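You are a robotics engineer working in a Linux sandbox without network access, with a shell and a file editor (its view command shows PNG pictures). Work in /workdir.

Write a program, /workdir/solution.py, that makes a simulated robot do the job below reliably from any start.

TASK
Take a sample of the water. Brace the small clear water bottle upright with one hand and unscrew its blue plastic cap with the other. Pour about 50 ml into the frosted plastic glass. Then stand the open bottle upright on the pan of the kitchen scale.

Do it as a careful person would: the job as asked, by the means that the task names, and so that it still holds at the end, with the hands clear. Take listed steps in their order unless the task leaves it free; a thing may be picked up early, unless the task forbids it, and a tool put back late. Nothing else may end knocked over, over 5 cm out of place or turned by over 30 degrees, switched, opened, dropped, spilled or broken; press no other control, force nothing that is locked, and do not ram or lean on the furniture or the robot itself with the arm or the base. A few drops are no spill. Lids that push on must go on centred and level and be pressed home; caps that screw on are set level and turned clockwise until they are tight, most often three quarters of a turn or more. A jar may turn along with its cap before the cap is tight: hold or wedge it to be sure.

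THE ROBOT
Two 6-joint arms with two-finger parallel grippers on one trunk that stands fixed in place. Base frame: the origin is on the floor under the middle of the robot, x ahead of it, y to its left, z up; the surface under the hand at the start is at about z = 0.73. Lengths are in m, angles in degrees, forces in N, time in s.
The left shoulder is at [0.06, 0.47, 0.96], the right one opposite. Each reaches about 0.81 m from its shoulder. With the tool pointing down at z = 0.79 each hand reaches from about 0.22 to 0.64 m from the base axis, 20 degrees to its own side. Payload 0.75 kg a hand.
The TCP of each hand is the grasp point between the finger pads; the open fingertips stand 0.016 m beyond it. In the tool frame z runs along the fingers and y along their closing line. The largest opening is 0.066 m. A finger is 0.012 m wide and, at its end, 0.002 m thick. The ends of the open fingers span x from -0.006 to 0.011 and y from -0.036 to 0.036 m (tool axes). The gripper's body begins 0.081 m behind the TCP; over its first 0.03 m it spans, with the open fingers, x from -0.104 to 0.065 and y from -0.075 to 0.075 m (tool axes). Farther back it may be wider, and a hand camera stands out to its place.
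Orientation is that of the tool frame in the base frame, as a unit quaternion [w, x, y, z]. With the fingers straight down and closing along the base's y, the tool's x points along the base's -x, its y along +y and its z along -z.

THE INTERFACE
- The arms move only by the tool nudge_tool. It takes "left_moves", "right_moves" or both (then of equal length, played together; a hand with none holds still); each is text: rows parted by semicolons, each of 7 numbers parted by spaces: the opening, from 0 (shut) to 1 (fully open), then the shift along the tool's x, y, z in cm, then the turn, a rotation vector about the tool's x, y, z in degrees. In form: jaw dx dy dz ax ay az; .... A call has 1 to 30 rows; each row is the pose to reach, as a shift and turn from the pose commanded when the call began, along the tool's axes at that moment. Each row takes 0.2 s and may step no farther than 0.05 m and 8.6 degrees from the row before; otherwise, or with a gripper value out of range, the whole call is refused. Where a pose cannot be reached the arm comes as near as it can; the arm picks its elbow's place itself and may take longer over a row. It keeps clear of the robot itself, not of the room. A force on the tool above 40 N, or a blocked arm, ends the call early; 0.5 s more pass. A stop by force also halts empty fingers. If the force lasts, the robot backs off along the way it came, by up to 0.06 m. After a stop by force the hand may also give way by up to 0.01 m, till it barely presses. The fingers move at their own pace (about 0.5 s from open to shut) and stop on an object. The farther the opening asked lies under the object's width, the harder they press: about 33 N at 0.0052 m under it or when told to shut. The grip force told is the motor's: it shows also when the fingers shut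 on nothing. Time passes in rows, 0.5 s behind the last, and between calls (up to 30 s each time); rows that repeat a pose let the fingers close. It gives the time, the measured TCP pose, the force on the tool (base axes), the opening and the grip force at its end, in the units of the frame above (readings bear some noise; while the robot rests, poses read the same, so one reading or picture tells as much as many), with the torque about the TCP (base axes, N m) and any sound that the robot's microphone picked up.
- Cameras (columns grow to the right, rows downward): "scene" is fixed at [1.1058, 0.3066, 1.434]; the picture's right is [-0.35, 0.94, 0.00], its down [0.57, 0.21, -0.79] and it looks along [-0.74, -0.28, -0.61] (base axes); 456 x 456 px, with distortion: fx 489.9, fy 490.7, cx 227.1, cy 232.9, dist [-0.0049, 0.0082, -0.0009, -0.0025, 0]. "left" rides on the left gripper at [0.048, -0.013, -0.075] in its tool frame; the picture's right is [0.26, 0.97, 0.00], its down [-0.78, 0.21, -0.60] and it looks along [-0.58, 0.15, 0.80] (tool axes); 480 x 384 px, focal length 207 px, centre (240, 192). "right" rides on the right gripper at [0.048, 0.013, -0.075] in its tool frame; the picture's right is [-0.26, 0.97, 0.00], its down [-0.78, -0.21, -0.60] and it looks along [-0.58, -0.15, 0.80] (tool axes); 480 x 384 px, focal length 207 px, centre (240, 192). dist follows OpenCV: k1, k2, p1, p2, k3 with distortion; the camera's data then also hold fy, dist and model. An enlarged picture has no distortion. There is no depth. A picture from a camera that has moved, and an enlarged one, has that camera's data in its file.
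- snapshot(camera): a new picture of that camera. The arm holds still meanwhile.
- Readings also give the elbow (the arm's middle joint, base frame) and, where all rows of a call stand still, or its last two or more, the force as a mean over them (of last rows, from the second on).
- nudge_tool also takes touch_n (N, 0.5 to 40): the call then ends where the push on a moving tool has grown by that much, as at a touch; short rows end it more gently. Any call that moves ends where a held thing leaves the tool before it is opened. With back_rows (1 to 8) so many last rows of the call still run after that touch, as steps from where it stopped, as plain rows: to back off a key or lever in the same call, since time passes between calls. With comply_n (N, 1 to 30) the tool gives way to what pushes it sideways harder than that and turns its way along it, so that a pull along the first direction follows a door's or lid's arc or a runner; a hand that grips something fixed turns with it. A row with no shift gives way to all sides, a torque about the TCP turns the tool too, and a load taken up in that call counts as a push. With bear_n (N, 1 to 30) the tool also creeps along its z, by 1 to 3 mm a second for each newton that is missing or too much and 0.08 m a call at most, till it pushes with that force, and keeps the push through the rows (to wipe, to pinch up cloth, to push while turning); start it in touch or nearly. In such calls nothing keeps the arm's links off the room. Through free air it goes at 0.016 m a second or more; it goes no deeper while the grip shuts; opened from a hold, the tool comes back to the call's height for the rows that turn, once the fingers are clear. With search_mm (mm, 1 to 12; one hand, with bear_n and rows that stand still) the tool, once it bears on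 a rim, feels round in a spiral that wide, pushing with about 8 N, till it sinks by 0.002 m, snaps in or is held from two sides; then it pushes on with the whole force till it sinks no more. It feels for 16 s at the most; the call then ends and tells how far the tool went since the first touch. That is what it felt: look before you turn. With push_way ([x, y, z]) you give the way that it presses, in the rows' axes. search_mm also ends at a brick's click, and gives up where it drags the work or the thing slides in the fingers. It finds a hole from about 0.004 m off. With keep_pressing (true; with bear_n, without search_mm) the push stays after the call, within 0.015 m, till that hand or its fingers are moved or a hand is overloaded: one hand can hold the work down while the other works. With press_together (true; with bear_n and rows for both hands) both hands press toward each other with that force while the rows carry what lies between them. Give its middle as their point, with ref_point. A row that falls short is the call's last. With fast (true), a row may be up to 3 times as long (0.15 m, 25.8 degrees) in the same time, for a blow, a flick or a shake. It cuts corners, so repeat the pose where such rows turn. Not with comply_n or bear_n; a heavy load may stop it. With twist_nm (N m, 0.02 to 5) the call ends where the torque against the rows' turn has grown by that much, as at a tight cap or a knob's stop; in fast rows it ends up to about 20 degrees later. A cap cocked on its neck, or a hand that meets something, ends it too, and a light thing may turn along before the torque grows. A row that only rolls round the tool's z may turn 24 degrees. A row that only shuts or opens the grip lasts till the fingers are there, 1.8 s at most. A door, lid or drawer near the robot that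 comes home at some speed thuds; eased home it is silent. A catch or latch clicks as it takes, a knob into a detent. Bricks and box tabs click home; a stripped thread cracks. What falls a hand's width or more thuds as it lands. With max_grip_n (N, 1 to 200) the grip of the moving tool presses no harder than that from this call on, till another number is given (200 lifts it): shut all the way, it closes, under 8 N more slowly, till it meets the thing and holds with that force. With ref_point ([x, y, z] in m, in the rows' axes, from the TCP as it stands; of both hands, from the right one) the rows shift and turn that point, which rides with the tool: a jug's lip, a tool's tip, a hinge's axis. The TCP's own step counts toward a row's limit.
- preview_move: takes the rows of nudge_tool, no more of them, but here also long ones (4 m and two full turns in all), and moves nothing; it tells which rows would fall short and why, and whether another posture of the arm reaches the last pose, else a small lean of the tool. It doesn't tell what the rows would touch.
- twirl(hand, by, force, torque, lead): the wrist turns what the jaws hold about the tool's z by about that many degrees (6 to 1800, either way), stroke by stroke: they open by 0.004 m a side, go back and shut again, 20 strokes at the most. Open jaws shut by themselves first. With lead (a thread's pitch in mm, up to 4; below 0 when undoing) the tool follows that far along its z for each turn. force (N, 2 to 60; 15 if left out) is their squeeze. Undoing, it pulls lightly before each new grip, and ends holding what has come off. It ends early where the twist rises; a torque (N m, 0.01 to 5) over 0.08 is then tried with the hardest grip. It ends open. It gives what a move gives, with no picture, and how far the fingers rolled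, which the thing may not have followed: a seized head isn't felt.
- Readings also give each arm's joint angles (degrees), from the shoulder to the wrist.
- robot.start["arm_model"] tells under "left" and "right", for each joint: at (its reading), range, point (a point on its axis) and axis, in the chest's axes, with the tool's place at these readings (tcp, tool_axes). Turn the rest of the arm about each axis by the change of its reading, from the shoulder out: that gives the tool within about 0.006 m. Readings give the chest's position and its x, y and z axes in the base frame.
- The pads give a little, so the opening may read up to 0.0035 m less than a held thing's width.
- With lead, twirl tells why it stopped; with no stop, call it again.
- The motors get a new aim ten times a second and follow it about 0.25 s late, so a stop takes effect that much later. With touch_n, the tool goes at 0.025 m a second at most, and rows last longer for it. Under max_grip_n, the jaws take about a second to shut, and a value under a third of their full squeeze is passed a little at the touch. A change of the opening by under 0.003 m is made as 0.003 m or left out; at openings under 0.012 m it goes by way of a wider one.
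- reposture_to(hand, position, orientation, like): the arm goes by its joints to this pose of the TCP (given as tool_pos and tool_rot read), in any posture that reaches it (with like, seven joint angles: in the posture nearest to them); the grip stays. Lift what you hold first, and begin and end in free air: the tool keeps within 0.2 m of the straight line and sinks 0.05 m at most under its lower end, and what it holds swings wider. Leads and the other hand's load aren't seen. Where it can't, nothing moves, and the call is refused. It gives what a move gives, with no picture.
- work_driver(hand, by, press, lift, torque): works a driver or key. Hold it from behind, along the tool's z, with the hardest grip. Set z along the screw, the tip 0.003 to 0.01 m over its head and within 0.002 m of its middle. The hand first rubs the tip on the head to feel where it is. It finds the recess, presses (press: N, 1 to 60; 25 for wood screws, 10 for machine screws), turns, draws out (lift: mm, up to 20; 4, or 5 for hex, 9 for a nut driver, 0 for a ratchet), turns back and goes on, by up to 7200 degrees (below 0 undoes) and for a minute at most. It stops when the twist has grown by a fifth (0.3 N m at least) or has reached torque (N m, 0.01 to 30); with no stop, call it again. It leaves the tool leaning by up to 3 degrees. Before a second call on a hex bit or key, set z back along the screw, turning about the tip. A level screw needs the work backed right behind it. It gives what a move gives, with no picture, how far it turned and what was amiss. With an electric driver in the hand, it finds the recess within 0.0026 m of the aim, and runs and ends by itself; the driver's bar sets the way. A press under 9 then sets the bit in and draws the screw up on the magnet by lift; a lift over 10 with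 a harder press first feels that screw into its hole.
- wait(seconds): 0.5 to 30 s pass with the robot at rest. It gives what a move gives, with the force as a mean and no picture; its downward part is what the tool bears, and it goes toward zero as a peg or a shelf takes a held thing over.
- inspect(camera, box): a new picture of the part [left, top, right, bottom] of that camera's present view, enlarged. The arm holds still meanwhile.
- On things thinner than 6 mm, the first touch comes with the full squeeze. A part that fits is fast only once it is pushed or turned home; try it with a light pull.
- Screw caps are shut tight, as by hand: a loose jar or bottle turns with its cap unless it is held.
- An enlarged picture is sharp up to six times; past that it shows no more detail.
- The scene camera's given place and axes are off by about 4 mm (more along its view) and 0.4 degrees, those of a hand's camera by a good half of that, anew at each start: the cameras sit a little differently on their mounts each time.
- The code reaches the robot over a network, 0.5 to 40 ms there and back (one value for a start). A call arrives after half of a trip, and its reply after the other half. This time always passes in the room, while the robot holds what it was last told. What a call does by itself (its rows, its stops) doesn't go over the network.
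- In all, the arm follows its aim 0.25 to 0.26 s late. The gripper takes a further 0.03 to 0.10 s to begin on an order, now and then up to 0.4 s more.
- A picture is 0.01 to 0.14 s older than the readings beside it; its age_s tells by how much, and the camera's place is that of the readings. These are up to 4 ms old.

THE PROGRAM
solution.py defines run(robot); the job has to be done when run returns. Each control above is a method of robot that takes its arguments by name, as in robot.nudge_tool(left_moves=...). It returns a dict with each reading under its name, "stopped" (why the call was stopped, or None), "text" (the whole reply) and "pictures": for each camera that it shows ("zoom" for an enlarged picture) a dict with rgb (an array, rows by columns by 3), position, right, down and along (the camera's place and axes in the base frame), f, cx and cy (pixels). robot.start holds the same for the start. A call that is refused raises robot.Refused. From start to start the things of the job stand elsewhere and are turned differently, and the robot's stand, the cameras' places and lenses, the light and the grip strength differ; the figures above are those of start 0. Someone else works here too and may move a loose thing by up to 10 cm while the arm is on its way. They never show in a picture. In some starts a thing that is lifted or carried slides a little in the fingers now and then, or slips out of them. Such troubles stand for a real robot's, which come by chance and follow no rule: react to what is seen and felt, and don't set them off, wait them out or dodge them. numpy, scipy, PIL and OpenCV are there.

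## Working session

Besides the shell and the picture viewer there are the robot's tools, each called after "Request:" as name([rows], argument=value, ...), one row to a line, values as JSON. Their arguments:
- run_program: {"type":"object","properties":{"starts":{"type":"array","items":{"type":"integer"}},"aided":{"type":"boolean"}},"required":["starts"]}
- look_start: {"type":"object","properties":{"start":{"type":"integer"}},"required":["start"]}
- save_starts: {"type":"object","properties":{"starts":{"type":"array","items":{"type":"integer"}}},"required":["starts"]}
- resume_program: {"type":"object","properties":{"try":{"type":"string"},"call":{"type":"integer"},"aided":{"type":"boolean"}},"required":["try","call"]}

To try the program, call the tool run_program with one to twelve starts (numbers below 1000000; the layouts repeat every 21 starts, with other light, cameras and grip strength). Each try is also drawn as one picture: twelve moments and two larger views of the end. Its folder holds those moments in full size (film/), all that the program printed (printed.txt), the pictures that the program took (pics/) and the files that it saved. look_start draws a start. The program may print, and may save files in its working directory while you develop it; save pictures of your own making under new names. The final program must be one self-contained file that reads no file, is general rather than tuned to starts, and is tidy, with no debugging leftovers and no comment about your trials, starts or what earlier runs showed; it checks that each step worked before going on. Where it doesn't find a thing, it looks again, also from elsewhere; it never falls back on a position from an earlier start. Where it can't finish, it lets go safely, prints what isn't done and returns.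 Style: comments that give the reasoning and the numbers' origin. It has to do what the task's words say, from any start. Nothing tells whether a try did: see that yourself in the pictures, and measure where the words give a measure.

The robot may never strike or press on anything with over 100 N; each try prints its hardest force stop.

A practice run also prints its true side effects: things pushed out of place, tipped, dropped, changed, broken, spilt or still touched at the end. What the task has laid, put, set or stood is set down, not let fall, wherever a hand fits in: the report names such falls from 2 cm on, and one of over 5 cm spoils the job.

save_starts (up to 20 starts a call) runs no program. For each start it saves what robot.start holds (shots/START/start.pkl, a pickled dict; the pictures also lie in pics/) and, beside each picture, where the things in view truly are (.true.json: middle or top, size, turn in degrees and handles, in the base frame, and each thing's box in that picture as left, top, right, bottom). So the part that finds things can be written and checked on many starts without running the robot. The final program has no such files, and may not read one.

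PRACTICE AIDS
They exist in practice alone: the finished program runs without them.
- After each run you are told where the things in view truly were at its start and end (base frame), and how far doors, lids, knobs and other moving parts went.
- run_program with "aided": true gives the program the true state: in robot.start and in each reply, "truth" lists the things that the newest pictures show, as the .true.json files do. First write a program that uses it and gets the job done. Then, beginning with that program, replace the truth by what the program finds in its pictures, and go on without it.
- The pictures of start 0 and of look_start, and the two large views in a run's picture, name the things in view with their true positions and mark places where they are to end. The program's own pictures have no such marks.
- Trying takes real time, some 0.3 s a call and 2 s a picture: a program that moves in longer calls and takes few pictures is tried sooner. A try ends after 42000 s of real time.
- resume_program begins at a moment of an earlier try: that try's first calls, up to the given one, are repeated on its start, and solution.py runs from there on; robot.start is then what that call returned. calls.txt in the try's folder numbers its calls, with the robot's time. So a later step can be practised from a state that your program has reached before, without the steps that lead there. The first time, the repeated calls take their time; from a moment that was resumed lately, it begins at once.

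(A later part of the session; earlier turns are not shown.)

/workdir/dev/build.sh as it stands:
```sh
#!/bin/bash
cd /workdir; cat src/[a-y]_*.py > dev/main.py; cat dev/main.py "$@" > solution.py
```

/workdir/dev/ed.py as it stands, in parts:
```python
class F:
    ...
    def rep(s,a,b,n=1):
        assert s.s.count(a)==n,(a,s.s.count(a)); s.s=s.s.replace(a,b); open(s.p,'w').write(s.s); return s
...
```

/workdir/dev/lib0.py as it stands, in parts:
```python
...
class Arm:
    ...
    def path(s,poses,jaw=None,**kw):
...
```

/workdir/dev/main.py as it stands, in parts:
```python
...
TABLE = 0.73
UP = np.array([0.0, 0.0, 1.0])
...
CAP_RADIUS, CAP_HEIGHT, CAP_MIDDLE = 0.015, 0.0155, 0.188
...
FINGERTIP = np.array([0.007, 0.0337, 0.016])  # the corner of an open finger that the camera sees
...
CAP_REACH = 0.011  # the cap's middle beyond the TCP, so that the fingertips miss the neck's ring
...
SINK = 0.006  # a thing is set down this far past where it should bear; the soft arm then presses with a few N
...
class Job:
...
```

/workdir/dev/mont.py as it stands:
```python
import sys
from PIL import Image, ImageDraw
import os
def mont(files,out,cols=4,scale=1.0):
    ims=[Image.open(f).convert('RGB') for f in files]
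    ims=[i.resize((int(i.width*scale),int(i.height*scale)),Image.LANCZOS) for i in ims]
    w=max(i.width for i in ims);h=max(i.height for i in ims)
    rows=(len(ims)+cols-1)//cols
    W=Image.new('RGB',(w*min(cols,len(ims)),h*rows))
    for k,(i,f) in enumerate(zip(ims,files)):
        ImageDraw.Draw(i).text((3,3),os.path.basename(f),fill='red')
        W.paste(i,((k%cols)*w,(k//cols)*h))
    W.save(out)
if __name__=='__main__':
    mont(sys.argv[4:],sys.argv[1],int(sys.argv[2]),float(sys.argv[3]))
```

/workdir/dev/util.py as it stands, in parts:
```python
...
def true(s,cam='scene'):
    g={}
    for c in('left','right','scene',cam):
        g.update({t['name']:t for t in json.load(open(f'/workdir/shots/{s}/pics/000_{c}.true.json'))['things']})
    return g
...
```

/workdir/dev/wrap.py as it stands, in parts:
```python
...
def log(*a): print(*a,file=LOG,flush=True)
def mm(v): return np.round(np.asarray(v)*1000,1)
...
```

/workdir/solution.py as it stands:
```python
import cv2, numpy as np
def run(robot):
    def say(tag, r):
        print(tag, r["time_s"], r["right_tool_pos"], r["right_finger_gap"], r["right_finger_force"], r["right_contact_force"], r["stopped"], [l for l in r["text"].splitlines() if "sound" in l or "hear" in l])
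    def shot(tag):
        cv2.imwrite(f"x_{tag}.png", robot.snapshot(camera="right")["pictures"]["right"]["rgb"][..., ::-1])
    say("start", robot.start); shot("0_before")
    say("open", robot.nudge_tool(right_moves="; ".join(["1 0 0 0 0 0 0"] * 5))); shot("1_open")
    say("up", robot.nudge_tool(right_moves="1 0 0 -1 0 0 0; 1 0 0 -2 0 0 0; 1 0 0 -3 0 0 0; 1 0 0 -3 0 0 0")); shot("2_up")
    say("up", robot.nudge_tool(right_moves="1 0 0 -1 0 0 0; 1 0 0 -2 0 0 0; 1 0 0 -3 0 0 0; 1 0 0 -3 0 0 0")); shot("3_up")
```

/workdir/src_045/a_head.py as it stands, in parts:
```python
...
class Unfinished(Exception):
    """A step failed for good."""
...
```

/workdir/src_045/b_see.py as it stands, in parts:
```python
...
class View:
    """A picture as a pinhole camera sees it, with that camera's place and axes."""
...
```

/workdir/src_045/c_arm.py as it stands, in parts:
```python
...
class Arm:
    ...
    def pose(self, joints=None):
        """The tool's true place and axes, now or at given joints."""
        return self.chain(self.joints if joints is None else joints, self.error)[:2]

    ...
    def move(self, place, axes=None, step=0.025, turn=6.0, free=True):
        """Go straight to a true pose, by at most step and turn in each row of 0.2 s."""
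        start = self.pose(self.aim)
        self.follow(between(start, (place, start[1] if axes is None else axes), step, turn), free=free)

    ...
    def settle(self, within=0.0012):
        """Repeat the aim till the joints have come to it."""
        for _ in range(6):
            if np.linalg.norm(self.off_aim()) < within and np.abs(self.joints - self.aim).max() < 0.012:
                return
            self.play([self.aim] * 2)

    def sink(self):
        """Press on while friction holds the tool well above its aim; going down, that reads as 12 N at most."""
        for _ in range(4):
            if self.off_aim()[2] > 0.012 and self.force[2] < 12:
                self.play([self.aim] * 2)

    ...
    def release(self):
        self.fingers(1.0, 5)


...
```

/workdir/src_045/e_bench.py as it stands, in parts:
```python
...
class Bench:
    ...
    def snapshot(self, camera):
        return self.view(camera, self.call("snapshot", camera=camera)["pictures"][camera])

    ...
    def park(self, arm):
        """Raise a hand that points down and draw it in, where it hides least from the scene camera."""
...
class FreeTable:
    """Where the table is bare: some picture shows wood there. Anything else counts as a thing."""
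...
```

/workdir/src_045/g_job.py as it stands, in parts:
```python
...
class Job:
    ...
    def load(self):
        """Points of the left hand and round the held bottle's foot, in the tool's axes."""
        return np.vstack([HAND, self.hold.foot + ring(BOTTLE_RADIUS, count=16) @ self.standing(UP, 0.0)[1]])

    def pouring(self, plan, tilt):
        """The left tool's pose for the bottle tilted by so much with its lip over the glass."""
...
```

Request:
resume_program(try="045_start220", call=152)

```text
start 220: the program ran to its end; ended at 205 s after 7 calls; force stops 0; side effects: bottle blue is still touched; bottle blue/cap is still touched; picture: runs/046_start220/film.png
truly, at the start (base frame, m): still water bottle middle [0.335, 0.016, 0.826], turned -153.0 degrees; frosted plastic glass middle [0.353, 0.18, 0.763], turned 109.0 degrees; kitchen scale pan top [0.61, 0.118, 0.748], turned 0.0 degrees; bottle cap middle [0.335, 0.016, 0.918], turned -153.0 degrees
truly, at the end (base frame, m): still water bottle middle [0.285, -0.152, 0.826], turned -156.0 degrees; frosted plastic glass middle [0.353, 0.18, 0.763], turned 109.0 degrees; kitchen scale pan top [0.61, 0.118, 0.748], turned 0.0 degrees; bottle cap middle [0.443, -0.237, 0.779], turned -24.0 degrees; plastic spoon middle [0.267, -0.446, 0.785], turned -149.0 degrees; large plastic mug middle [0.251, -0.44, 0.773], turned 120.0 degrees; plastic bowl middle [0.694, -0.424, 0.761], turned -90.0 degrees; kitchen scale tare button middle [0.665, 0.014, 0.749], slid to -0.0 (shut 0.0, open 0.002); teaspoon middle [0.81, -0.24, 0.737], turned -10.0 degrees; kitchen scale middle [0.61, 0.1, 0.739], turned 0.0 degrees
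truly, parts that move: kitchen scale tare button slides from 0 (shut) to 2 (open) mm: -0 at the start, -0 to -0 on the way, -0 at the end
start 200.7 [0.46, -0.2541, 0.7529] 0.0289 20.9 [2.4, 1.8, 5.9] None []
open 202.5 [0.4597, -0.2543, 0.7518] 0.0659 0.1 [2.0, 2.3, 5.4] None []
up 203.9 [0.452, -0.2587, 0.7598] 0.0659 0.0 [-1.3, -1.4, -9.5] None []
up 205.3 [0.4536, -0.2574, 0.7902] 0.0659 0.1 [-0.8, -0.2, -10.2] None []
```

```bash
cd /workdir && bash dev/build.sh && cd runs/046_start220 && ls && python /workdir/dev/mont.py /tmp/c.png 4 1.0 x_0_before.png x_1_open.png x_2_up.png x_3_up.png; cd /workdir; sed -n 175,313p src/b_see.py
```

```text
calls.txt
film
film.png
pics
printed.txt
solution.py
x_0_before.png
x_1_open.png
x_2_up.png
x_3_up.png
    and the flange below it. Squaring the gradient as a complex number drops its sign, and edges
    that run any other way cancel out.
    """
    logs = view.logs(1.2)
    grain = np.sum((cv2.Sobel(logs, -1, 1, 0) + 1j * cv2.Sobel(logs, -1, 0, 1)) ** 2, axis=2)
    grain /= np.abs(grain) + 0.03  # faint edges count fully, the camera's noise does not
    rings = np.stack([ring(MOUTH_RADIUS, 0.0, 64), ring(FLANGE_RADIUS, FLANGE_HEIGHT - BOTTLE_HEIGHT, 64)])
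    rings = Rotation.align_vectors([axis], [UP])[0].apply(rings.reshape(-1, 3)).reshape(rings.shape)
    pixel, depth = view.project(guess), view.depth(guess)
    reach = int(0.025 * view.f / depth)
    grain, best = np.pad(grain, 3 * reach), (guess, 0.0)
    for size in (0.95, 1.0, 1.05):
        outline = pixel + size * (view.project(guess + rings) - pixel)
        normals = unit(np.roll(outline, 1, axis=1) - np.roll(outline, -1, axis=1)) @ [1j, -1]
        score = sum((grain[y:y + 2 * reach + 1, x:x + 2 * reach + 1] / normal ** 2).real for (x, y), normal in
                    zip(np.int32(outline.reshape(-1, 2)) + 2 * reach, normals.ravel())) / normals.size
        # The bottle's ribs score up to 0.3 and the mouth 0.35 to 0.7, so each cm from the guess costs 0.08.
        score -= 8 * depth / view.f * np.hypot(*np.ogrid[-reach:reach + 1, -reach:reach + 1])
        if score.max() > best[1]:
            shift = np.array(np.unravel_index(np.argmax(score), score.shape))[::-1] - reach
            best = (view.position + depth * view.ray(pixel + shift), score.max())
    return best


def guess_glass(view, middle, half):
    """Rough places of thin bright rings of the rim's size, the clearest first.

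    The rim is the one part of the frosted glass that shows in any light, and best in blue, where
    the yellow wood behind it is darkest.
    """
    cell = 0.0015
    grid = level_grid(middle, half + 0.04, LEVEL["glass"], cell)
    pixels_per_m = view.f / max(view.depth(grid[len(grid) // 2, grid.shape[1] // 2]), 0.15)
    width = 2 * int(max(1.0, 0.003 * pixels_per_m)) + 1  # about 6 mm, three times the rim's
    ridges = cv2.morphologyEx(view.logs(max(0.6, 0.0004 * pixels_per_m))[..., 2],
                              cv2.MORPH_TOPHAT, np.ones((width, width), np.uint8))
    plan = sample(np.minimum(ridges, 0.12), view.project(grid)) * view.shows(grid)
    x, y = np.mgrid[-28:29, -28:29] * cell
    score = np.zeros(plan.shape, np.float32)
    for radius in GLASS_RIM_RADIUS * np.array([0.92, 1.0, 1.08]):  # a hand's height may be off
        off = np.hypot(x, y) - radius
        on, beside = np.exp(-(off / 0.0016) ** 2), np.exp(-((np.abs(off) - 0.006) / 0.002) ** 2)
        score = np.maximum(score, cv2.filter2D(plan, -1, on / on.sum() - beside / beside.sum()))
    return [grid[tuple(index)] for index in peaks(score, 6, 15)]


def fit_glass(view, guess):
    """The rim's middle, and a score up to 1: how much of it shows, and how much of it stands alone.

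    The bottle's ribs and label line up into rings too, but amid other lines that are as bright.
    """
    def ridge(inner, on, outer):
        """Brighter than both sides, or on a glare at least brighter than the darker one."""
        return np.minimum(on - 0.7 * np.maximum(inner, outer) - 0.3 * np.minimum(inner, outer), 0.3)

    logs = view.logs()
    rim, share = fit_outline(view, logs[..., 2], ring(GLASS_RIM_RADIUS, count=96), guess, ridge, 0.02)
    rings = sample(logs, view.project(rim + ring(GLASS_RIM_RADIUS) * np.linspace(0.5, 1.5, 21)[:, None, None]))
    lines = cv2.morphologyEx(rings[..., 2], cv2.MORPH_TOPHAT, np.ones((5, 1), np.uint8))
    alone = lines[9:12].max(axis=0) > np.vstack([lines[:7], lines[-7:]]).max(axis=0) + 0.03
    # The frosted wall is light from any side, unlike dark things whose glints happen to form a ring.
    return rim, (share + alone.mean()) / 2 * (np.median(rings[4, :, 1]) > DARK)


def table_colours(view, grid):
    """For points of a level plane: log colour, warmth (wood 1, grey 0) and whether they show."""
    logs = sample(view.logs(), view.project(grid))
    warmth = logs[..., 0] - logs[..., 2]
    seen = view.shows(grid) & (logs[..., 1] > DARK)
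    wood = seen & (warmth > 0.3)
    return logs, warmth / (np.median(warmth[wood]) if wood.any() else 0.7), seen


def match_scale(view, middle, half=0.04):
    """The pan's middle and a score: a grey oblong amid wood, with display and button at one end.

    The steel mirrors the room and looks anything from slate to white, so only its lack of colour
    counts. The display has 0.06 more log green than the steel, unless glare washes it out; the
    button is black in any light.
    """
    cell = 0.004
    grid = level_grid(middle, half + 0.14, LEVEL["scale"], cell)
    logs, warmth, seen = table_colours(view, grid)
    grey = np.float32(np.clip(3.5 * (0.45 - warmth), -1, 1) * seen)
    green = np.float32(np.clip(logs @ [-0.5, 1, -0.5], -0.06, 0.12) * (grey > 0.5))
    dark = cv2.morphologyEx(logs[..., 1], cv2.MORPH_BLACKHAT, np.ones((7, 7), np.uint8))
    dark = np.float32(np.minimum(dark, 0.5) * view.shows(grid))
    x, y = np.mgrid[-40:41, -40:41] * cell

    def contrast(image, on, off):
        return cv2.filter2D(image, -1, on / on.sum() - off / off.sum())

    best = (middle, 0.0)
    for yaw in range(0, 360, 6):
        way = heading(yaw)  # from the display toward the pan
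        along, across = x * way[0] + y * way[1], x * way[1] - y * way[0]
        outside = np.maximum(np.abs(along) - SCALE_LENGTH / 2, np.abs(across) - SCALE_WIDTH / 2)
        # Display (60 x 24 mm) and button (18 mm, 55 mm to its side) lie 87 mm from the middle.
        display = (np.abs(along + 0.087) < 0.012) & (np.abs(across) < 0.03)
        button = np.hypot(along + 0.087, across - 0.055) < 0.009
        steel = (outside < -0.005) & (along > -0.065) & (along < -0.03)
        outline = contrast(grey, (outside < 0) & (outside > -0.025), (outside > 0.004) & (outside < 0.025))
        marks = contrast(green, display, steel) / 0.07 + contrast(dark, button, steel) / 0.7
        score = outline / 2 * np.clip(0.3 + marks, 0, 1)
        index = np.unravel_index(np.argmax(score), score.shape)
        if score[index] > best[1]:
            best = (grid[index] + PAN_SHIFT * way, score[index])
    return best


def guess_scale(view, middle, half):
    pan, score = match_scale(view, middle, half)
    return [pan] if score > 0.2 else []


GUESS = {"cap": guess_cap, "glass": guess_glass, "scale": guess_scale}
FIT = {"cap": fit_cap, "glass": fit_glass, "scale": match_scale}
SURE = {"cap": 0.6, "glass": 0.65, "scale": 0.5}  # needed at a new place; look-alikes of cap and glass reach 0.58


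def find(view, thing, middle, half, last):
    """Where a close view shows the thing, within half of middle on the table; or None.

    At its last place, if it has one, half of it is enough; the rest may be hidden or in a glare.
    """
    best, best_score = None, 0.5
    for guess in GUESS[thing](view, middle, half):
        point, score = FIT[thing](view, guess)
        if score < SURE[thing] and (last is None or gap_on_table(point, last) > 0.025):
            continue
        # A look-alike of another size comes out at the wrong height. Allowed are 25 mm for a hand
        # that is not yet calibrated and 6% for the apparent size.
        slack = 0.06 * np.abs(point - view.position)
        if score > best_score and np.all(np.abs(point - np.append(middle[:2], LEVEL[thing]))
                                         < slack + [half, half, 0.025]):
            best, best_score = point, score
    return best
```

View /tmp/c.png

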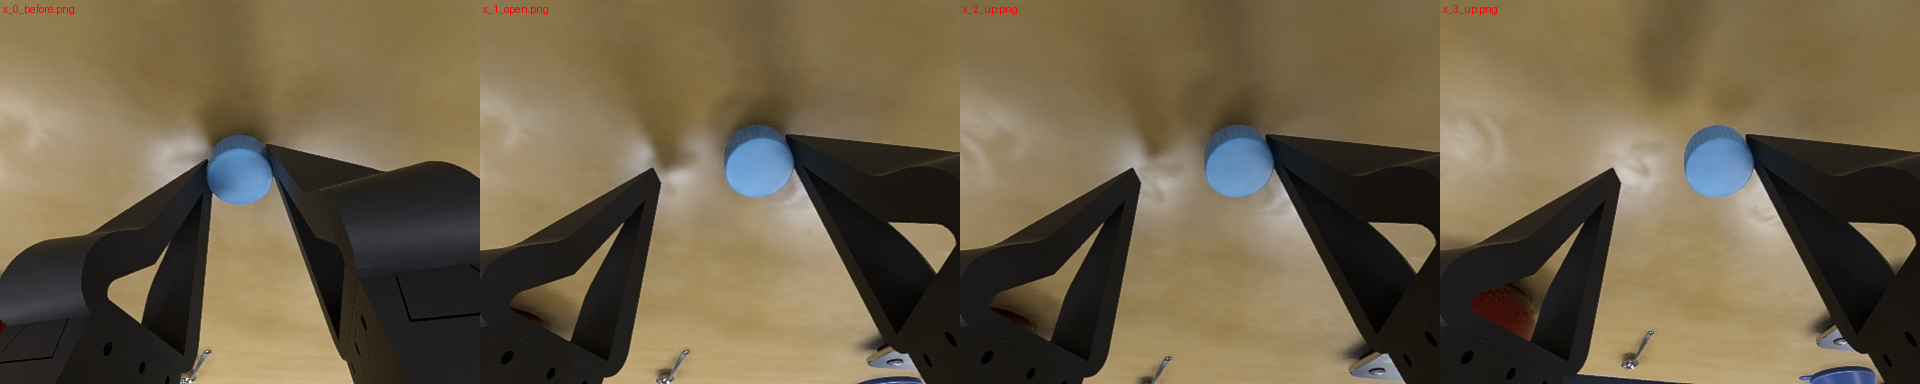

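```bash
cd /workdir && cat > dev/probe.py <<'EOF'
import cv2, numpy as np
def run(robot):
    shots=[]
    def say(tag, r):
        print(tag, r["time_s"], r["right_tool_pos"], r["right_finger_gap"], r["right_contact_force"], r["stopped"])
    def shot(tag):
        im=robot.snapshot(camera="right")["pictures"]["right"]["rgb"][40:260,120:400, ::-1].copy()
        m=(im[...,0].astype(int)-im[...,2]>45); print("   ",tag,"blue px",m.sum(), np.argwhere(m).mean(0).round() if m.any() else None)
        cv2.putText(im,tag,(3,15),0,.5,(0,255,255),1); shots.append(im); cv2.imwrite("x.png",np.hstack(shots))
    def go(tag, rows, **o):
        say(tag, robot.nudge_tool(right_moves="; ".join(rows), **o)); shot(tag)
    shot("before")
    go("open", ["1 0 0 0 0 0 0"]*5)
    MODE
    go("up", ["1 0 0 -1 0 0 0","1 0 0 -2 0 0 0","1 0 0 -3 0 0 0","1 0 0 -4 0 0 0","1 0 0 -5 0 0 0","1 0 0 -5 0 0 0"])
EOF
sed 's/    MODE/    go("shut", ["0 0 0 0 0 0 0"]*8, max_grip_n=10); go("open", ["1 0 0 0 0 0 0"]*5)/' dev/probe.py > solution.py
```

```text
(no output)
```

Request:
resume_program(try="045_start220", call=152)

```text
start 220: the program ran to its end; ended at 211 s after 9 calls; force stops 0; side effects: bottle blue is still touched; picture: runs/047_start220/film.png
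truly, at the start (base frame, m): still water bottle middle [0.335, 0.016, 0.826], turned -153.0 degrees; frosted plastic glass middle [0.353, 0.18, 0.763], turned 109.0 degrees; kitchen scale pan top [0.61, 0.118, 0.748], turned 0.0 degrees; bottle cap middle [0.335, 0.016, 0.918], turned -153.0 degrees
truly, at the end (base frame, m): still water bottle middle [0.285, -0.151, 0.826], turned -156.0 degrees; frosted plastic glass middle [0.353, 0.18, 0.763], turned 109.0 degrees; kitchen scale pan top [0.61, 0.118, 0.748], turned 0.0 degrees; bottle cap middle [0.464, -0.264, 0.738], turned -24.0 degrees; plastic spoon middle [0.267, -0.446, 0.785], turned -149.0 degrees; large plastic mug middle [0.251, -0.44, 0.773], turned 120.0 degrees; plastic bowl middle [0.694, -0.424, 0.761], turned -90.0 degrees; kitchen scale tare button middle [0.665, 0.014, 0.749], slid to -0.0 (shut 0.0, open 0.002); teaspoon middle [0.81, -0.24, 0.737], turned -10.0 degrees; kitchen scale middle [0.61, 0.1, 0.739], turned 0.0 degrees
truly, parts that move: kitchen scale tare button slides from 0 (shut) to 2 (open) mm: -0 at the start, -0 to -0 on the way, -0 at the end
    before blue px 2961 [135. 119.]
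open 202.5 [0.4597, -0.2543, 0.7518] 0.0659 [2.0, 2.3, 5.4] None
    open blue px 3239 [126. 159.]
shut 207.3 [0.4588, -0.2551, 0.7505] 0.0294 [-1.1, -0.6, 4.5] None
    shut blue px 3117 [133. 119.]
open 209.1 [0.4586, -0.2553, 0.7502] 0.0659 [-2.2, -0.9, 4.5] None
    open blue px 2806 [140.  87.]
up 210.8 [0.454, -0.2577, 0.7816] 0.0659 [0.1, -0.2, -9.2] None
    up blue px 1796 [122.  97.]
```

```bash
cd /workdir && sed 's/    MODE/    go("rise", ["1 0 0 -1 0 0 0","1 0 0 -2 0 0 0","1 0 0 -3 0 0 0","1 0 0 -4 0 0 0","1 0 0 -4 0 0 0"]); go("press", ["1 0 0 1 0 0 0","1 0 0 2 0 0 0","1 0 0 3 0 0 0","1 0 0 4 0 0 0","1 0 0 4.5 0 0 0","1 0 0 5 0 0 0","1 0 0 5 0 0 0"])/' dev/probe.py > solution.py
```

```text
(no output)
```

Request:
resume_program(try="045_start220", call=152)

```text
start 220: the program ran to its end; ended at 208 s after 9 calls; force stops 0; side effects: bottle blue is still touched; picture: runs/048_start220/film.png
truly, at the start (base frame, m): still water bottle middle [0.335, 0.016, 0.826], turned -153.0 degrees; frosted plastic glass middle [0.353, 0.18, 0.763], turned 109.0 degrees; kitchen scale pan top [0.61, 0.118, 0.748], turned 0.0 degrees; bottle cap middle [0.335, 0.016, 0.918], turned -153.0 degrees
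truly, at the end (base frame, m): still water bottle middle [0.285, -0.151, 0.826], turned -156.0 degrees; frosted plastic glass middle [0.353, 0.18, 0.763], turned 109.0 degrees; kitchen scale pan top [0.61, 0.118, 0.748], turned 0.0 degrees; bottle cap middle [0.448, -0.234, 0.738], turned -23.0 degrees; plastic spoon middle [0.267, -0.446, 0.785], turned -149.0 degrees; large plastic mug middle [0.251, -0.44, 0.773], turned 120.0 degrees; plastic bowl middle [0.694, -0.424, 0.761], turned -90.0 degrees; kitchen scale tare button middle [0.665, 0.014, 0.749], slid to -0.0 (shut 0.0, open 0.002); teaspoon middle [0.81, -0.24, 0.737], turned -10.0 degrees; kitchen scale middle [0.61, 0.1, 0.739], turned 0.0 degrees
truly, parts that move: kitchen scale tare button slides from 0 (shut) to 2 (open) mm: -0 at the start, -0 to -0 on the way, -0 at the end
    before blue px 2961 [135. 119.]
open 202.5 [0.4597, -0.2543, 0.7518] 0.0659 [2.0, 2.3, 5.4] None
    open blue px 3239 [126. 159.]
rise 204.1 [0.4526, -0.2584, 0.7699] 0.0659 [-1.4, -1.6, -9.5] None
    rise blue px 3736 [122. 158.]
press 206.1 [0.4587, -0.2549, 0.7459] 0.0659 [-1.4, -0.1, 14.7] None
    press blue px 3417 [129. 160.]
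up 207.8 [0.4525, -0.2584, 0.7716] 0.0659 [-0.6, -0.5, -9.3] None
    up blue px 2225 [119. 155.]
```

```bash
cd /workdir && sed 's/    MODE/    go("wipe", ["1 0 0.5 0 0 0 0","1 0 1 0 0 0 0","1 0 1.5 0 0 0 0","1 0 2 0 0 0 0","1 0 2 0 0 0 0"])/' dev/probe.py > solution.py
```

```text
(no output)
```

Request:
resume_program(try="045_start220", call=152)

```text
start 220: the program ran to its end; ended at 206 s after 7 calls; force stops 0; side effects: bottle blue is still touched; bottle blue/cap is still touched; picture: runs/049_start220/film.png
truly, at the start (base frame, m): still water bottle middle [0.335, 0.016, 0.826], turned -153.0 degrees; frosted plastic glass middle [0.353, 0.18, 0.763], turned 109.0 degrees; kitchen scale pan top [0.61, 0.118, 0.748], turned 0.0 degrees; bottle cap middle [0.335, 0.016, 0.918], turned -153.0 degrees
truly, at the end (base frame, m): still water bottle middle [0.285, -0.152, 0.826], turned -156.0 degrees; frosted plastic glass middle [0.353, 0.18, 0.763], turned 109.0 degrees; kitchen scale pan top [0.61, 0.118, 0.748], turned 0.0 degrees; bottle cap middle [0.432, -0.221, 0.769], turned -24.0 degrees; plastic spoon middle [0.267, -0.446, 0.785], turned -149.0 degrees; large plastic mug middle [0.251, -0.44, 0.773], turned 120.0 degrees; plastic bowl middle [0.694, -0.424, 0.761], turned -90.0 degrees; kitchen scale tare button middle [0.665, 0.014, 0.749], slid to -0.0 (shut 0.0, open 0.002); kitchen scale middle [0.61, 0.1, 0.739], turned 0.0 degrees; teaspoon middle [0.81, -0.24, 0.737], turned -10.0 degrees
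truly, parts that move: kitchen scale tare button slides from 0 (shut) to 2 (open) mm: -0 at the start, -0 to -0 on the way, -0 at the end
    before blue px 2961 [135. 119.]
open 202.5 [0.4597, -0.2543, 0.7518] 0.0659 [2.0, 2.3, 5.4] None
    open blue px 3239 [126. 159.]
wipe 204.1 [0.4503, -0.2395, 0.7506] 0.0659 [-4.8, -4.5, 4.9] None
    wipe blue px 3298 [126. 159.]
up 205.9 [0.4434, -0.2423, 0.7805] 0.0659 [-1.8, -1.4, -10.6] None
    up blue px 3776 [122. 158.]
```

```bash
cd /workdir && bash dev/build.sh
```

```text
(no output)
```

```bash
cd /workdir && cat dev/ed.py && cat dev/wrap.py | head -120 && python - <<'EOF'
import json,glob
for s in (0,21,1,20):
    for f in sorted(glob.glob(f'/workdir/shots/{s}/**/*.true.json',recursive=True)):
        t=json.load(open(f))
        t=t if isinstance(t,list) else t.get('things',t)
        print(s,f[-22:],[{k:v for k,v in x.items() if k not in('box',)} for x in t if 'cube' in json.dumps(x)][:4])
EOF
grep -n reposture runs/045_start212/calls.txt runs/045_start216/calls.txt
```

```text
class F:
    def __init__(s,n): s.p='/workdir/src/'+n+'.py' if '/' not in n else n; s.s=open(s.p).read()
    def rep(s,a,b,n=1):
        assert s.s.count(a)==n,(a,s.s.count(a)); s.s=s.s.replace(a,b); open(s.p,'w').write(s.s); return s
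    def cut(s,a,b,new):
        i=s.s.index(a); j=s.s.index(b,i+1) if b else len(s.s); s.s=s.s[:i]+new+s.s[j:]; open(s.p,'w').write(s.s); return s

# ======================= development only =======================
import pickle, traceback, sys
np.set_printoptions(suppress=True,precision=4,linewidth=220)
DEV={'truth':{}, 'views':[], 'job':None}
LOG=open('log.txt','w')
def log(*a): print(*a,file=LOG,flush=True)
def mm(v): return np.round(np.asarray(v)*1000,1)
_call=Bench.call
def call(self,control,**k):
    r=_call(self,control,**k); DEV['n']=DEV.get('n',0)+1; 
    if 'time_s' in r: DEV['last']=r
    for t in r.get('truth',[]) or []: DEV['truth'][t['name']]=dict(t,time=round(self.now,1))
    t=[l for l in r['text'].split('\n') if l and not l.startswith(('time_s','left_','right_','chest','left joints allow','right joints allow'))]
    if t and control not in('snapshot','inspect'): log('   TEXT',DEV['n'],t)
    return r
Bench.call=call
def true_of(thing):
    g=DEV['truth']
    try:
        if thing=='glass': return np.array(g['frosted plastic glass']['centre'])+[0,0,.0325]
        if thing=='scale': return np.array(g['kitchen scale pan']['top'])
        return np.array(g['still water bottle']['centre'])+[0,0,.092]
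    except KeyError: return np.full(3,np.nan)
_sight=Bench.sight
def sight(self,camera,thing,near=None,half=0.05):
    n=len(self.calibration.state); r=_sight(self,camera,thing,near,half); c=self.calibration
    log(f"#{DEV['n']} t={self.now:.1f} sight {camera} {thing} {r}",*( ['NEW' if len(c.state)>n else '','miss',np.round(np.linalg.norm(c.weigh(c.sightings[-1])[0]),1),'err',mm(self.where(thing)-true_of(thing))] if r else []))
    return r
Bench.sight=sight
def traced(cls,name,arm=False):
    f=getattr(cls,name)
    def g(self,*a,**k):
        b=self if isinstance(self,Bench) else self.bench
        if not arm: log(f"#{DEV.get('n')} t={b.now:.1f} >> {name}",*[getattr(x,'side',x) for x in a if not isinstance(x,(View,FreeTable))])
        try: r=f(self,*a,**k)
        except Unfinished as e: log('   RAISE',name,e); raise
        except Exception: log(traceback.format_exc()); raise
        if arm:
            log(f"#{DEV.get('n')} t={b.now:.1f}   {self.side[0]}.{name} at {mm(self.pose()[0]).round()} off {mm(self.off_aim())} dq {np.degrees(self.joints-self.aim).round(1)} sag {np.degrees(self.sag).round(1)} gap {self.gap} F {DEV['last'][self.side+'_contact_force']} q {np.degrees(self.joints).round()}")
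        else:
            t=DEV['truth'].get('still water bottle',{})
            log(f"#{DEV.get('n')} t={b.now:.1f} << {name}",r,'bottle',t.get('centre'),t.get('yaw'),t.get('tilt'),'@',t.get('time'))
        return r
    setattr(cls,name,g)
for n in('move','settle','sink','grip','release','glide','swing'): traced(Arm,n,True)
for n in('survey','locate'): traced(Bench,n)
for n in('work_spot','take_cap','move_bottle','grip_bottle','close_on_bottle','unscrew','lay_cap_down','lift','take_anew','put_back','set_down','plan_pour','pour','stand_on_scale','give_up'): traced(Job,n)
_fl=find_label
def find_label(view,guess,half):
    r=_fl(view,guess,half); log('LABEL',DEV['n'],half,*([None] if r is None else [mm(r-guess),round(fit_label(view,view.logs(),r)[1],2)])); DEV['views'].append(('label',view,guess,(guess if r is None else r,0))); return r
_play=Arm.play
def play(self,path,free=True):
    b=self.joints; s=self.sag.copy()
    try: _play(self,path,free)
    finally: DEV.setdefault('plays',[]).append((self.side,b,np.array(path),s,self.way.copy(),self.joints,free,self.gap))
Arm.play=play
_look=Hold.look
def look(self):
    v=_look(self); DEV['views'].append(('hold',v,self.middle,self.first_axis,DEV['truth'].get('still water bottle'))); return v
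Hold.look=look
_upd=Hold.update; _meas=Hold.measure
def measure(self,view,sunk):
    DEV['m']=r=_meas(self,view,sunk); DEV['sunk']=sunk; return r
Hold.measure=measure
def update(self):
    DEV['m']=None; DEV['sunk']=0; _upd(self); t=DEV['truth'].get('still water bottle'); m=DEV['m']
    p,R=self.bench.left.pose(); mid=p+R@(self.foot+.096*self.axis); a=R@self.axis
    log('HELD #',DEV['n'],'gap',self.bench.left.gap,'marks',len(self.marks),'band',mm(DEV['sunk']),'firm' if self.firm else 'SLIPPED','used',(self.change*[1000,1000,57.3]).round(),'change',*([None] if m is None else [mm(m[:2]),np.degrees(m[2:]).round(1)]),*(['true-believed in tool',mm((np.array(t['centre'])-mid)@R),'tilt',t['tilt'],'believed',np.degrees(np.arccos(min(1,a[2]))).round(1)] if t else []))
Hold.update=update
_mm=match_mouth
def match_mouth(view,guess,axis):
    t0=time.process_time(); r=_mm(view,guess,axis); DEV['mouth']=(r[1],time.process_time()-t0); DEV['views'].append(('mouth',view,guess,axis,r)); return r
_sm=Hold.sight_mouth
def sm(self):
    r=_sm(self); a=self.bench.left; m=self.mouth(); (p,R),(p2,R2)=a.pose(),a.pose(a.aim)
    log('MOUTH #',DEV['n'],r,'score %.2f cpu %.2f'%DEV.pop('mouth',(-1,0)),'trim',mm(self.mouth_trim),'mouth in tool',mm(m),'lag',mm(p+R@m-p2-R2@m)); return r
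Hold.sight_mouth=sm
_gl=Gauge.look
def gl(self):
    r=_gl(self); j=DEV['job']; p,R=j.left.pose(); DEV['views'].append(('gauge',DEV['zoom'],self.rim,p+R@j.hold.mouth(),R@j.hold.axis,r[1])); return r
Gauge.look=gl
_cu=Bench.close_up
def close_up(self,camera,point,half):
    v=_cu(self,camera,point,half); DEV['zoom']=v; return v
Bench.close_up=close_up
_rd=Gauge.read; _ar=Gauge.at_rest; _gm=Gauge.measure
def gm(self):
    DEV['run']=r=_gm(self); return r
Gauge.measure=gm
def rd(self):
    r=_rd(self); j=DEV['job']; DEV['tilt']=np.degrees(np.arccos((j.left.pose()[1]@j.hold.axis)[2]))
    log('GAUGE #%d t=%.2f tilt %.1f V %.1f run %d fit %.1f flow %.1f'%(DEV['n'],self.bench.now,DEV['tilt'],self.volume,DEV['run'],*r)); DEV['read']=r; return r
Gauge.read=rd
def ar(self):
    r=_ar(self); log('REST',round(r,1),np.round(np.array(self.readings)[:,1],1),'after',np.round(DEV['read'],1),'lag %.2f'%((r-DEV['read'][0])/max(DEV['read'][1],.1)),'tilt %.1f'%DEV['tilt'])
    cv2.imwrite('rest.png',DEV['zoom'].rgb[...,::-1]); return r
Gauge.at_rest=ar
_ji=Job.__init__
def ji(self,robot): _ji(self,robot); DEV['job']=self
Job.__init__=ji
_run=run
def run(robot):
    for t in robot.start.get('truth',[]) or []: DEV['truth'][t['name']]=t
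    try: _run(robot)
    finally:
        V=[(t,v.__dict__,*r) for t,v,*r in DEV['views']]
        for k in range(0,len(V),45): pickle.dump(V[k:k+45],open('views%02d.pkl'%(k//45),'wb'))
        pickle.dump(DEV.get('plays'),open('plays.pkl','wb'))
0 ics/000_left.true.json [{'name': 'wooden cube', 'centre': [0.605, 0.345, 0.75], 'size': [0.04, 0.04, 0.04], 'yaw': -78.0, 'tilt': 0, 'foot_top_z': [0.73, 0.77]}]
0 cs/000_right.true.json [{'name': 'wooden cube', 'centre': [0.605, 0.345, 0.75], 'size': [0.04, 0.04, 0.04], 'yaw': -78.0, 'tilt': 0, 'foot_top_z': [0.73, 0.77]}]
0 cs/000_scene.true.json [{'name': 'wooden cube', 'centre': [0.605, 0.345, 0.75], 'size': [0.04, 0.04, 0.04], 'yaw': -78.0, 'tilt': 0, 'foot_top_z': [0.73, 0.77]}]
21 ics/000_left.true.json [{'name': 'wooden cube', 'centre': [0.605, 0.345, 0.75], 'size': [0.04, 0.04, 0.04], 'yaw': -78.0, 'tilt': 0, 'foot_top_z': [0.73, 0.77]}]
21 cs/000_right.true.json [{'name': 'wooden cube', 'centre': [0.605, 0.345, 0.75], 'size': [0.04, 0.04, 0.04], 'yaw': -78.0, 'tilt': 0, 'foot_top_z': [0.73, 0.77]}]
21 cs/000_scene.true.json [{'name': 'wooden cube', 'centre': [0.605, 0.345, 0.75], 'size': [0.04, 0.04, 0.04], 'yaw': -78.0, 'tilt': 0, 'foot_top_z': [0.73, 0.77]}]
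1 ics/000_left.true.json []
1 cs/000_right.true.json []
1 cs/000_scene.true.json []
20 ics/000_left.true.json []
20 cs/000_right.true.json []
20 cs/000_scene.true.json []
runs/045_start212/calls.txt:4:4 2.6 s reposture_to
runs/045_start212/calls.txt:7:7 6.7 s reposture_to
runs/045_start212/calls.txt:82:82 95.3 s reposture_to
runs/045_start212/calls.txt:88:88 105.5 s reposture_to
runs/045_start216/calls.txt:4:4 2.5 s reposture_to
runs/045_start216/calls.txt:7:7 6.8 s reposture_to
runs/045_start216/calls.txt:74:74 78.0 s reposture_to
runs/045_start216/calls.txt:80:80 88.5 s reposture_to
```

```bash
cd /workdir && python - <<'EOF'
import sys; sys.path.insert(0,'dev')
from ed import F
F('g_job').rep('''        arm.move(spot + UP * 0.02)
        arm.settle(0.003)
        arm.move(spot + UP * 0.002, step=0.005, free=False)
        arm.sink()
        arm.release()
        self.bench.park(arm)
''','''        arm.move(spot + UP * 0.02)
        arm.settle(0.003)
        # The light cap may cling to a finger; pressed on the table, it is pushed loose along the pad.
        for depth in (-0.002, SINK, 1.5 * SINK, 2 * SINK):
            arm.move(spot - UP * depth, step=0.005, free=False)
            arm.sink()
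            arm.release()
            arm.move(spot + UP * 0.02, step=0.005)
            arm.settle(0.003)
            if not self.cap_came_up():
                self.bench.park(arm)
                return
            print("the cap clings to a finger")
        raise Unfinished("the cap does not stay on the table")

    def cap_came_up(self):
        """Whether the cap is at a finger of the open right hand, and has made half of its 2 cm rise."""
        view, (place, axes) = self.bench.snapshot("right"), self.right.pose()
        seats = [place + axes @ [0, side * (FINGERTIP[1] - CAP_RADIUS), CAP_REACH] for side in (-1, 1)]
        fits = [fit_cap(view, seat) for seat in seats]
        return any(score > 0.5 and cap[2] > TABLE + CAP_HEIGHT / 2 + 0.01 for cap, score in fits)
''')
EOF
cat >> dev/wrap.py <<'EOF'
_ccu=Job.cap_came_up
def ccu(self):
    global fit_cap
    f=fit_cap
    def g(view,guess):
        r=f(view,guess); p,R=self.right.pose(); log('CAPFIT tool',mm((r[0]-p)@R),'over table',mm(r[0][2]-TABLE-CAP_HEIGHT/2),'score %.2f'%r[1],'hand',mm(p[2]-TABLE-CAP_HEIGHT/2-CAP_REACH)); return r
    fit_cap=g
    try: return _ccu(self)
    finally: fit_cap=f
Job.cap_came_up=ccu
_pp=Job.plan_pour
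def pp(self):
    r=_pp(self); t=FreeTable(self.bench); load=self.load()
    pickle.dump(dict(grid=t.grid,tall=t.to_tall,any=t.to_any,plan=tuple(r[0]),pts=[p+load@R.T for p,R in [self.pouring(r[0],x) for x in range(0,101,5)]]),open('plan.pkl','wb')); return r
Job.plan_pour=pp
EOF
bash dev/build.sh dev/wrap.py && python -m py_compile solution.py && cd runs/046_start220 && python - <<'EOF'
# the new look, tried on the replay's pictures (camera data from pics/)
import sys,json,glob,cv2,numpy as np
sys.path.insert(0,'/workdir/dev'); import main as m
for f in sorted(glob.glob('pics/*_right.json'))+sorted(glob.glob('../048_start220/pics/*_right.json')):
    j=json.load(open(f)); j['rgb']=cv2.imread(f[:-5]+'.png')[...,::-1]; v=m.View(j)
    E=np.array([[-0.26,0.97,0],[-0.78,-0.21,-0.60],[-0.58,-0.15,0.80]]).T; U,_,Vt=np.linalg.svd(E); E=U@Vt
    R=v.axes@E.T; p=v.position-R@[0.048,0.013,-0.075]
    print(f,round(p[2],4),[(((c-p)@R*1000).round(1).tolist(),round(s,2)) for c,s in (m.fit_cap(v,p+R@[0,sd*.0187,.011]) for sd in(-1,1))])
EOF
```

```text
pics/181_right.json 0.7527 [([2.1, -20.6, 6.3], 0.0), ([8.7, 22.7, 6.3], 0.0)]
pics/183_right.json 0.7516 [([0.0, -18.7, 11.0], 0.0), ([-1.6, 18.0, 11.3], np.float64(0.96))]
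pics/185_right.json 0.7598 [([0.0, -18.7, 11.0], 0.0), ([-1.4, 17.9, 11.0], np.float64(1.0))]
pics/187_right.json 0.79 [([0.0, -18.7, 11.0], 0.0), ([-1.7, 17.9, 11.5], np.float64(0.98))]
../048_start220/pics/182_right.json 0.7527 [([-0.2, -21.3, 22.4], 0.0), ([-0.0, 18.7, 11.0], 0.0)]
../048_start220/pics/184_right.json 0.7516 [([0.0, -18.7, 11.0], 0.0), ([-1.7, 17.9, 11.4], np.float64(0.98))]
../048_start220/pics/186_right.json 0.7699 [([-0.0, -18.7, 11.0], 0.0), ([-1.4, 17.9, 11.2], np.float64(1.0))]
../048_start220/pics/188_right.json 0.7462 [([0.0, -18.7, 11.0], 0.0), ([-1.8, 17.9, 8.8], np.float64(0.98))]
../048_start220/pics/190_right.json 0.7717 [([-0.0, -18.7, 11.0], 0.0), ([-10.4, 18.0, 33.5], np.float64(0.98))]
```

Request:
run_program(starts=[220,210])

```text
start 220: the program ran to its end; ended at 329 s after 357 calls; force stops 0; side effects: none; picture: runs/050_start220/film.png
truly, at the start (base frame, m): still water bottle middle [0.335, 0.016, 0.826], turned -153.0 degrees; frosted plastic glass middle [0.353, 0.18, 0.763], turned 109.0 degrees; kitchen scale pan top [0.61, 0.118, 0.748], turned 0.0 degrees; bottle cap middle [0.335, 0.016, 0.918], turned -153.0 degrees
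truly, at the end (base frame, m): still water bottle middle [0.613, 0.114, 0.844], turned -98.0 degrees; frosted plastic glass middle [0.353, 0.18, 0.763], turned 109.0 degrees; kitchen scale pan top [0.61, 0.118, 0.748], turned 0.0 degrees; plastic spoon middle [0.267, -0.446, 0.785], turned -149.0 degrees; large plastic mug middle [0.251, -0.44, 0.773], turned 120.0 degrees; kitchen scale middle [0.61, 0.1, 0.739], turned 0.0 degrees; wooden cube middle [0.555, 0.345, 0.75], turned -78.0 degrees; steel nail middle [0.307, -0.664, 0.835], turned -97.0 degrees; wooden cube middle [0.68, 0.262, 0.75], turned -82.0 degrees; kitchen scale tare button middle [0.665, 0.014, 0.749], slid to -0.0 (shut 0.0, open 0.002); steel nail middle [0.303, -0.708, 0.835], turned -97.0 degrees; wooden cube middle [0.585, 0.405, 0.75], turned -63.0 degrees; bottle cap middle [0.458, -0.247, 0.738], turned -16.0 degrees; wooden cube middle [0.485, 0.46, 0.75], turned -49.0 degrees; tape measure middle [0.501, -0.679, 0.747], turned -143.0 degrees; wooden cube middle [0.69, 0.452, 0.75], turned -112.0 degrees
truly, parts that move: tape lock slider slides from 0 (shut) to 7 (open) mm: 0 at the start, 0 to 0 on the way, 0 at the end; kitchen scale tare button slides from 0 (shut) to 2 (open) mm: -0 at the start, -0 to -0 on the way, -0 at the end; measuring tape hook slides from 0 (shut) to 45 (open) mm: -0 at the start, -0 to -0 on the way, -0 at the end
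trying again: the right arm stopped: stopped in row 1 (right hand): the held thing left the tool; the commanded pose is now the measured one
poured 53 ml
done

start 210: the program ran to its end; ended at 267 s after 298 calls; force stops 0; side effects: none; picture: runs/050_start210/film.png
truly, at the start (base frame, m): still water bottle middle [0.479, -0.165, 0.826], turned -103.0 degrees; frosted plastic glass middle [0.501, 0.269, 0.763], turned -34.0 degrees; kitchen scale pan top [0.66, 0.118, 0.748], turned 0.0 degrees; bottle cap middle [0.479, -0.165, 0.918], turned -103.0 degrees; plastic spoon middle [0.317, -0.446, 0.785], turned -149.0 degrees; large plastic mug middle [0.301, -0.439, 0.773], turned 120.0 degrees
truly, at the end (base frame, m): still water bottle middle [0.664, 0.12, 0.844], turned -44.0 degrees; frosted plastic glass middle [0.501, 0.269, 0.763], turned -34.0 degrees; kitchen scale pan top [0.66, 0.118, 0.748], turned 0.0 degrees; plastic spoon middle [0.317, -0.446, 0.785], turned -149.0 degrees; large plastic mug middle [0.301, -0.439, 0.773], turned 120.0 degrees; kitchen scale middle [0.66, 0.1, 0.739], turned 0.0 degrees; steel nail middle [0.358, -0.663, 0.835], turned -97.0 degrees; wooden cube middle [0.605, 0.345, 0.75], turned -78.0 degrees; bottle cap middle [0.453, -0.307, 0.738], turned 49.0 degrees; wooden cube middle [0.73, 0.262, 0.75], turned -82.0 degrees; kitchen scale tare button middle [0.715, 0.014, 0.749], slid to -0.0 (shut 0.0, open 0.002); steel nail middle [0.353, -0.707, 0.835], turned -97.0 degrees; wooden cube middle [0.635, 0.405, 0.75], turned -63.0 degrees; wooden cube middle [0.534, 0.455, 0.75], turned -51.0 degrees; polystyrene foam block middle [0.35, -0.752, 0.776], turned -97.0 degrees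; funnel middle [0.9, 0.15, 0.792], turned -70.0 degrees
truly, parts that move: tape lock slider slides from 0 (shut) to 7 (open) mm: 0 at the start, 0 to 0 on the way, 0 at the end; kitchen scale tare button slides from 0 (shut) to 2 (open) mm: -0 at the start, -0 to -0 on the way, -0 at the end; measuring tape hook slides from 0 (shut) to 45 (open) mm: -0 at the start, -0 to -0 on the way, -0 at the end
trying again: the right arm stopped: stopped in row 10 (right hand): the held thing left the tool; the commanded pose is now the measured one
poured 51 ml
done
```

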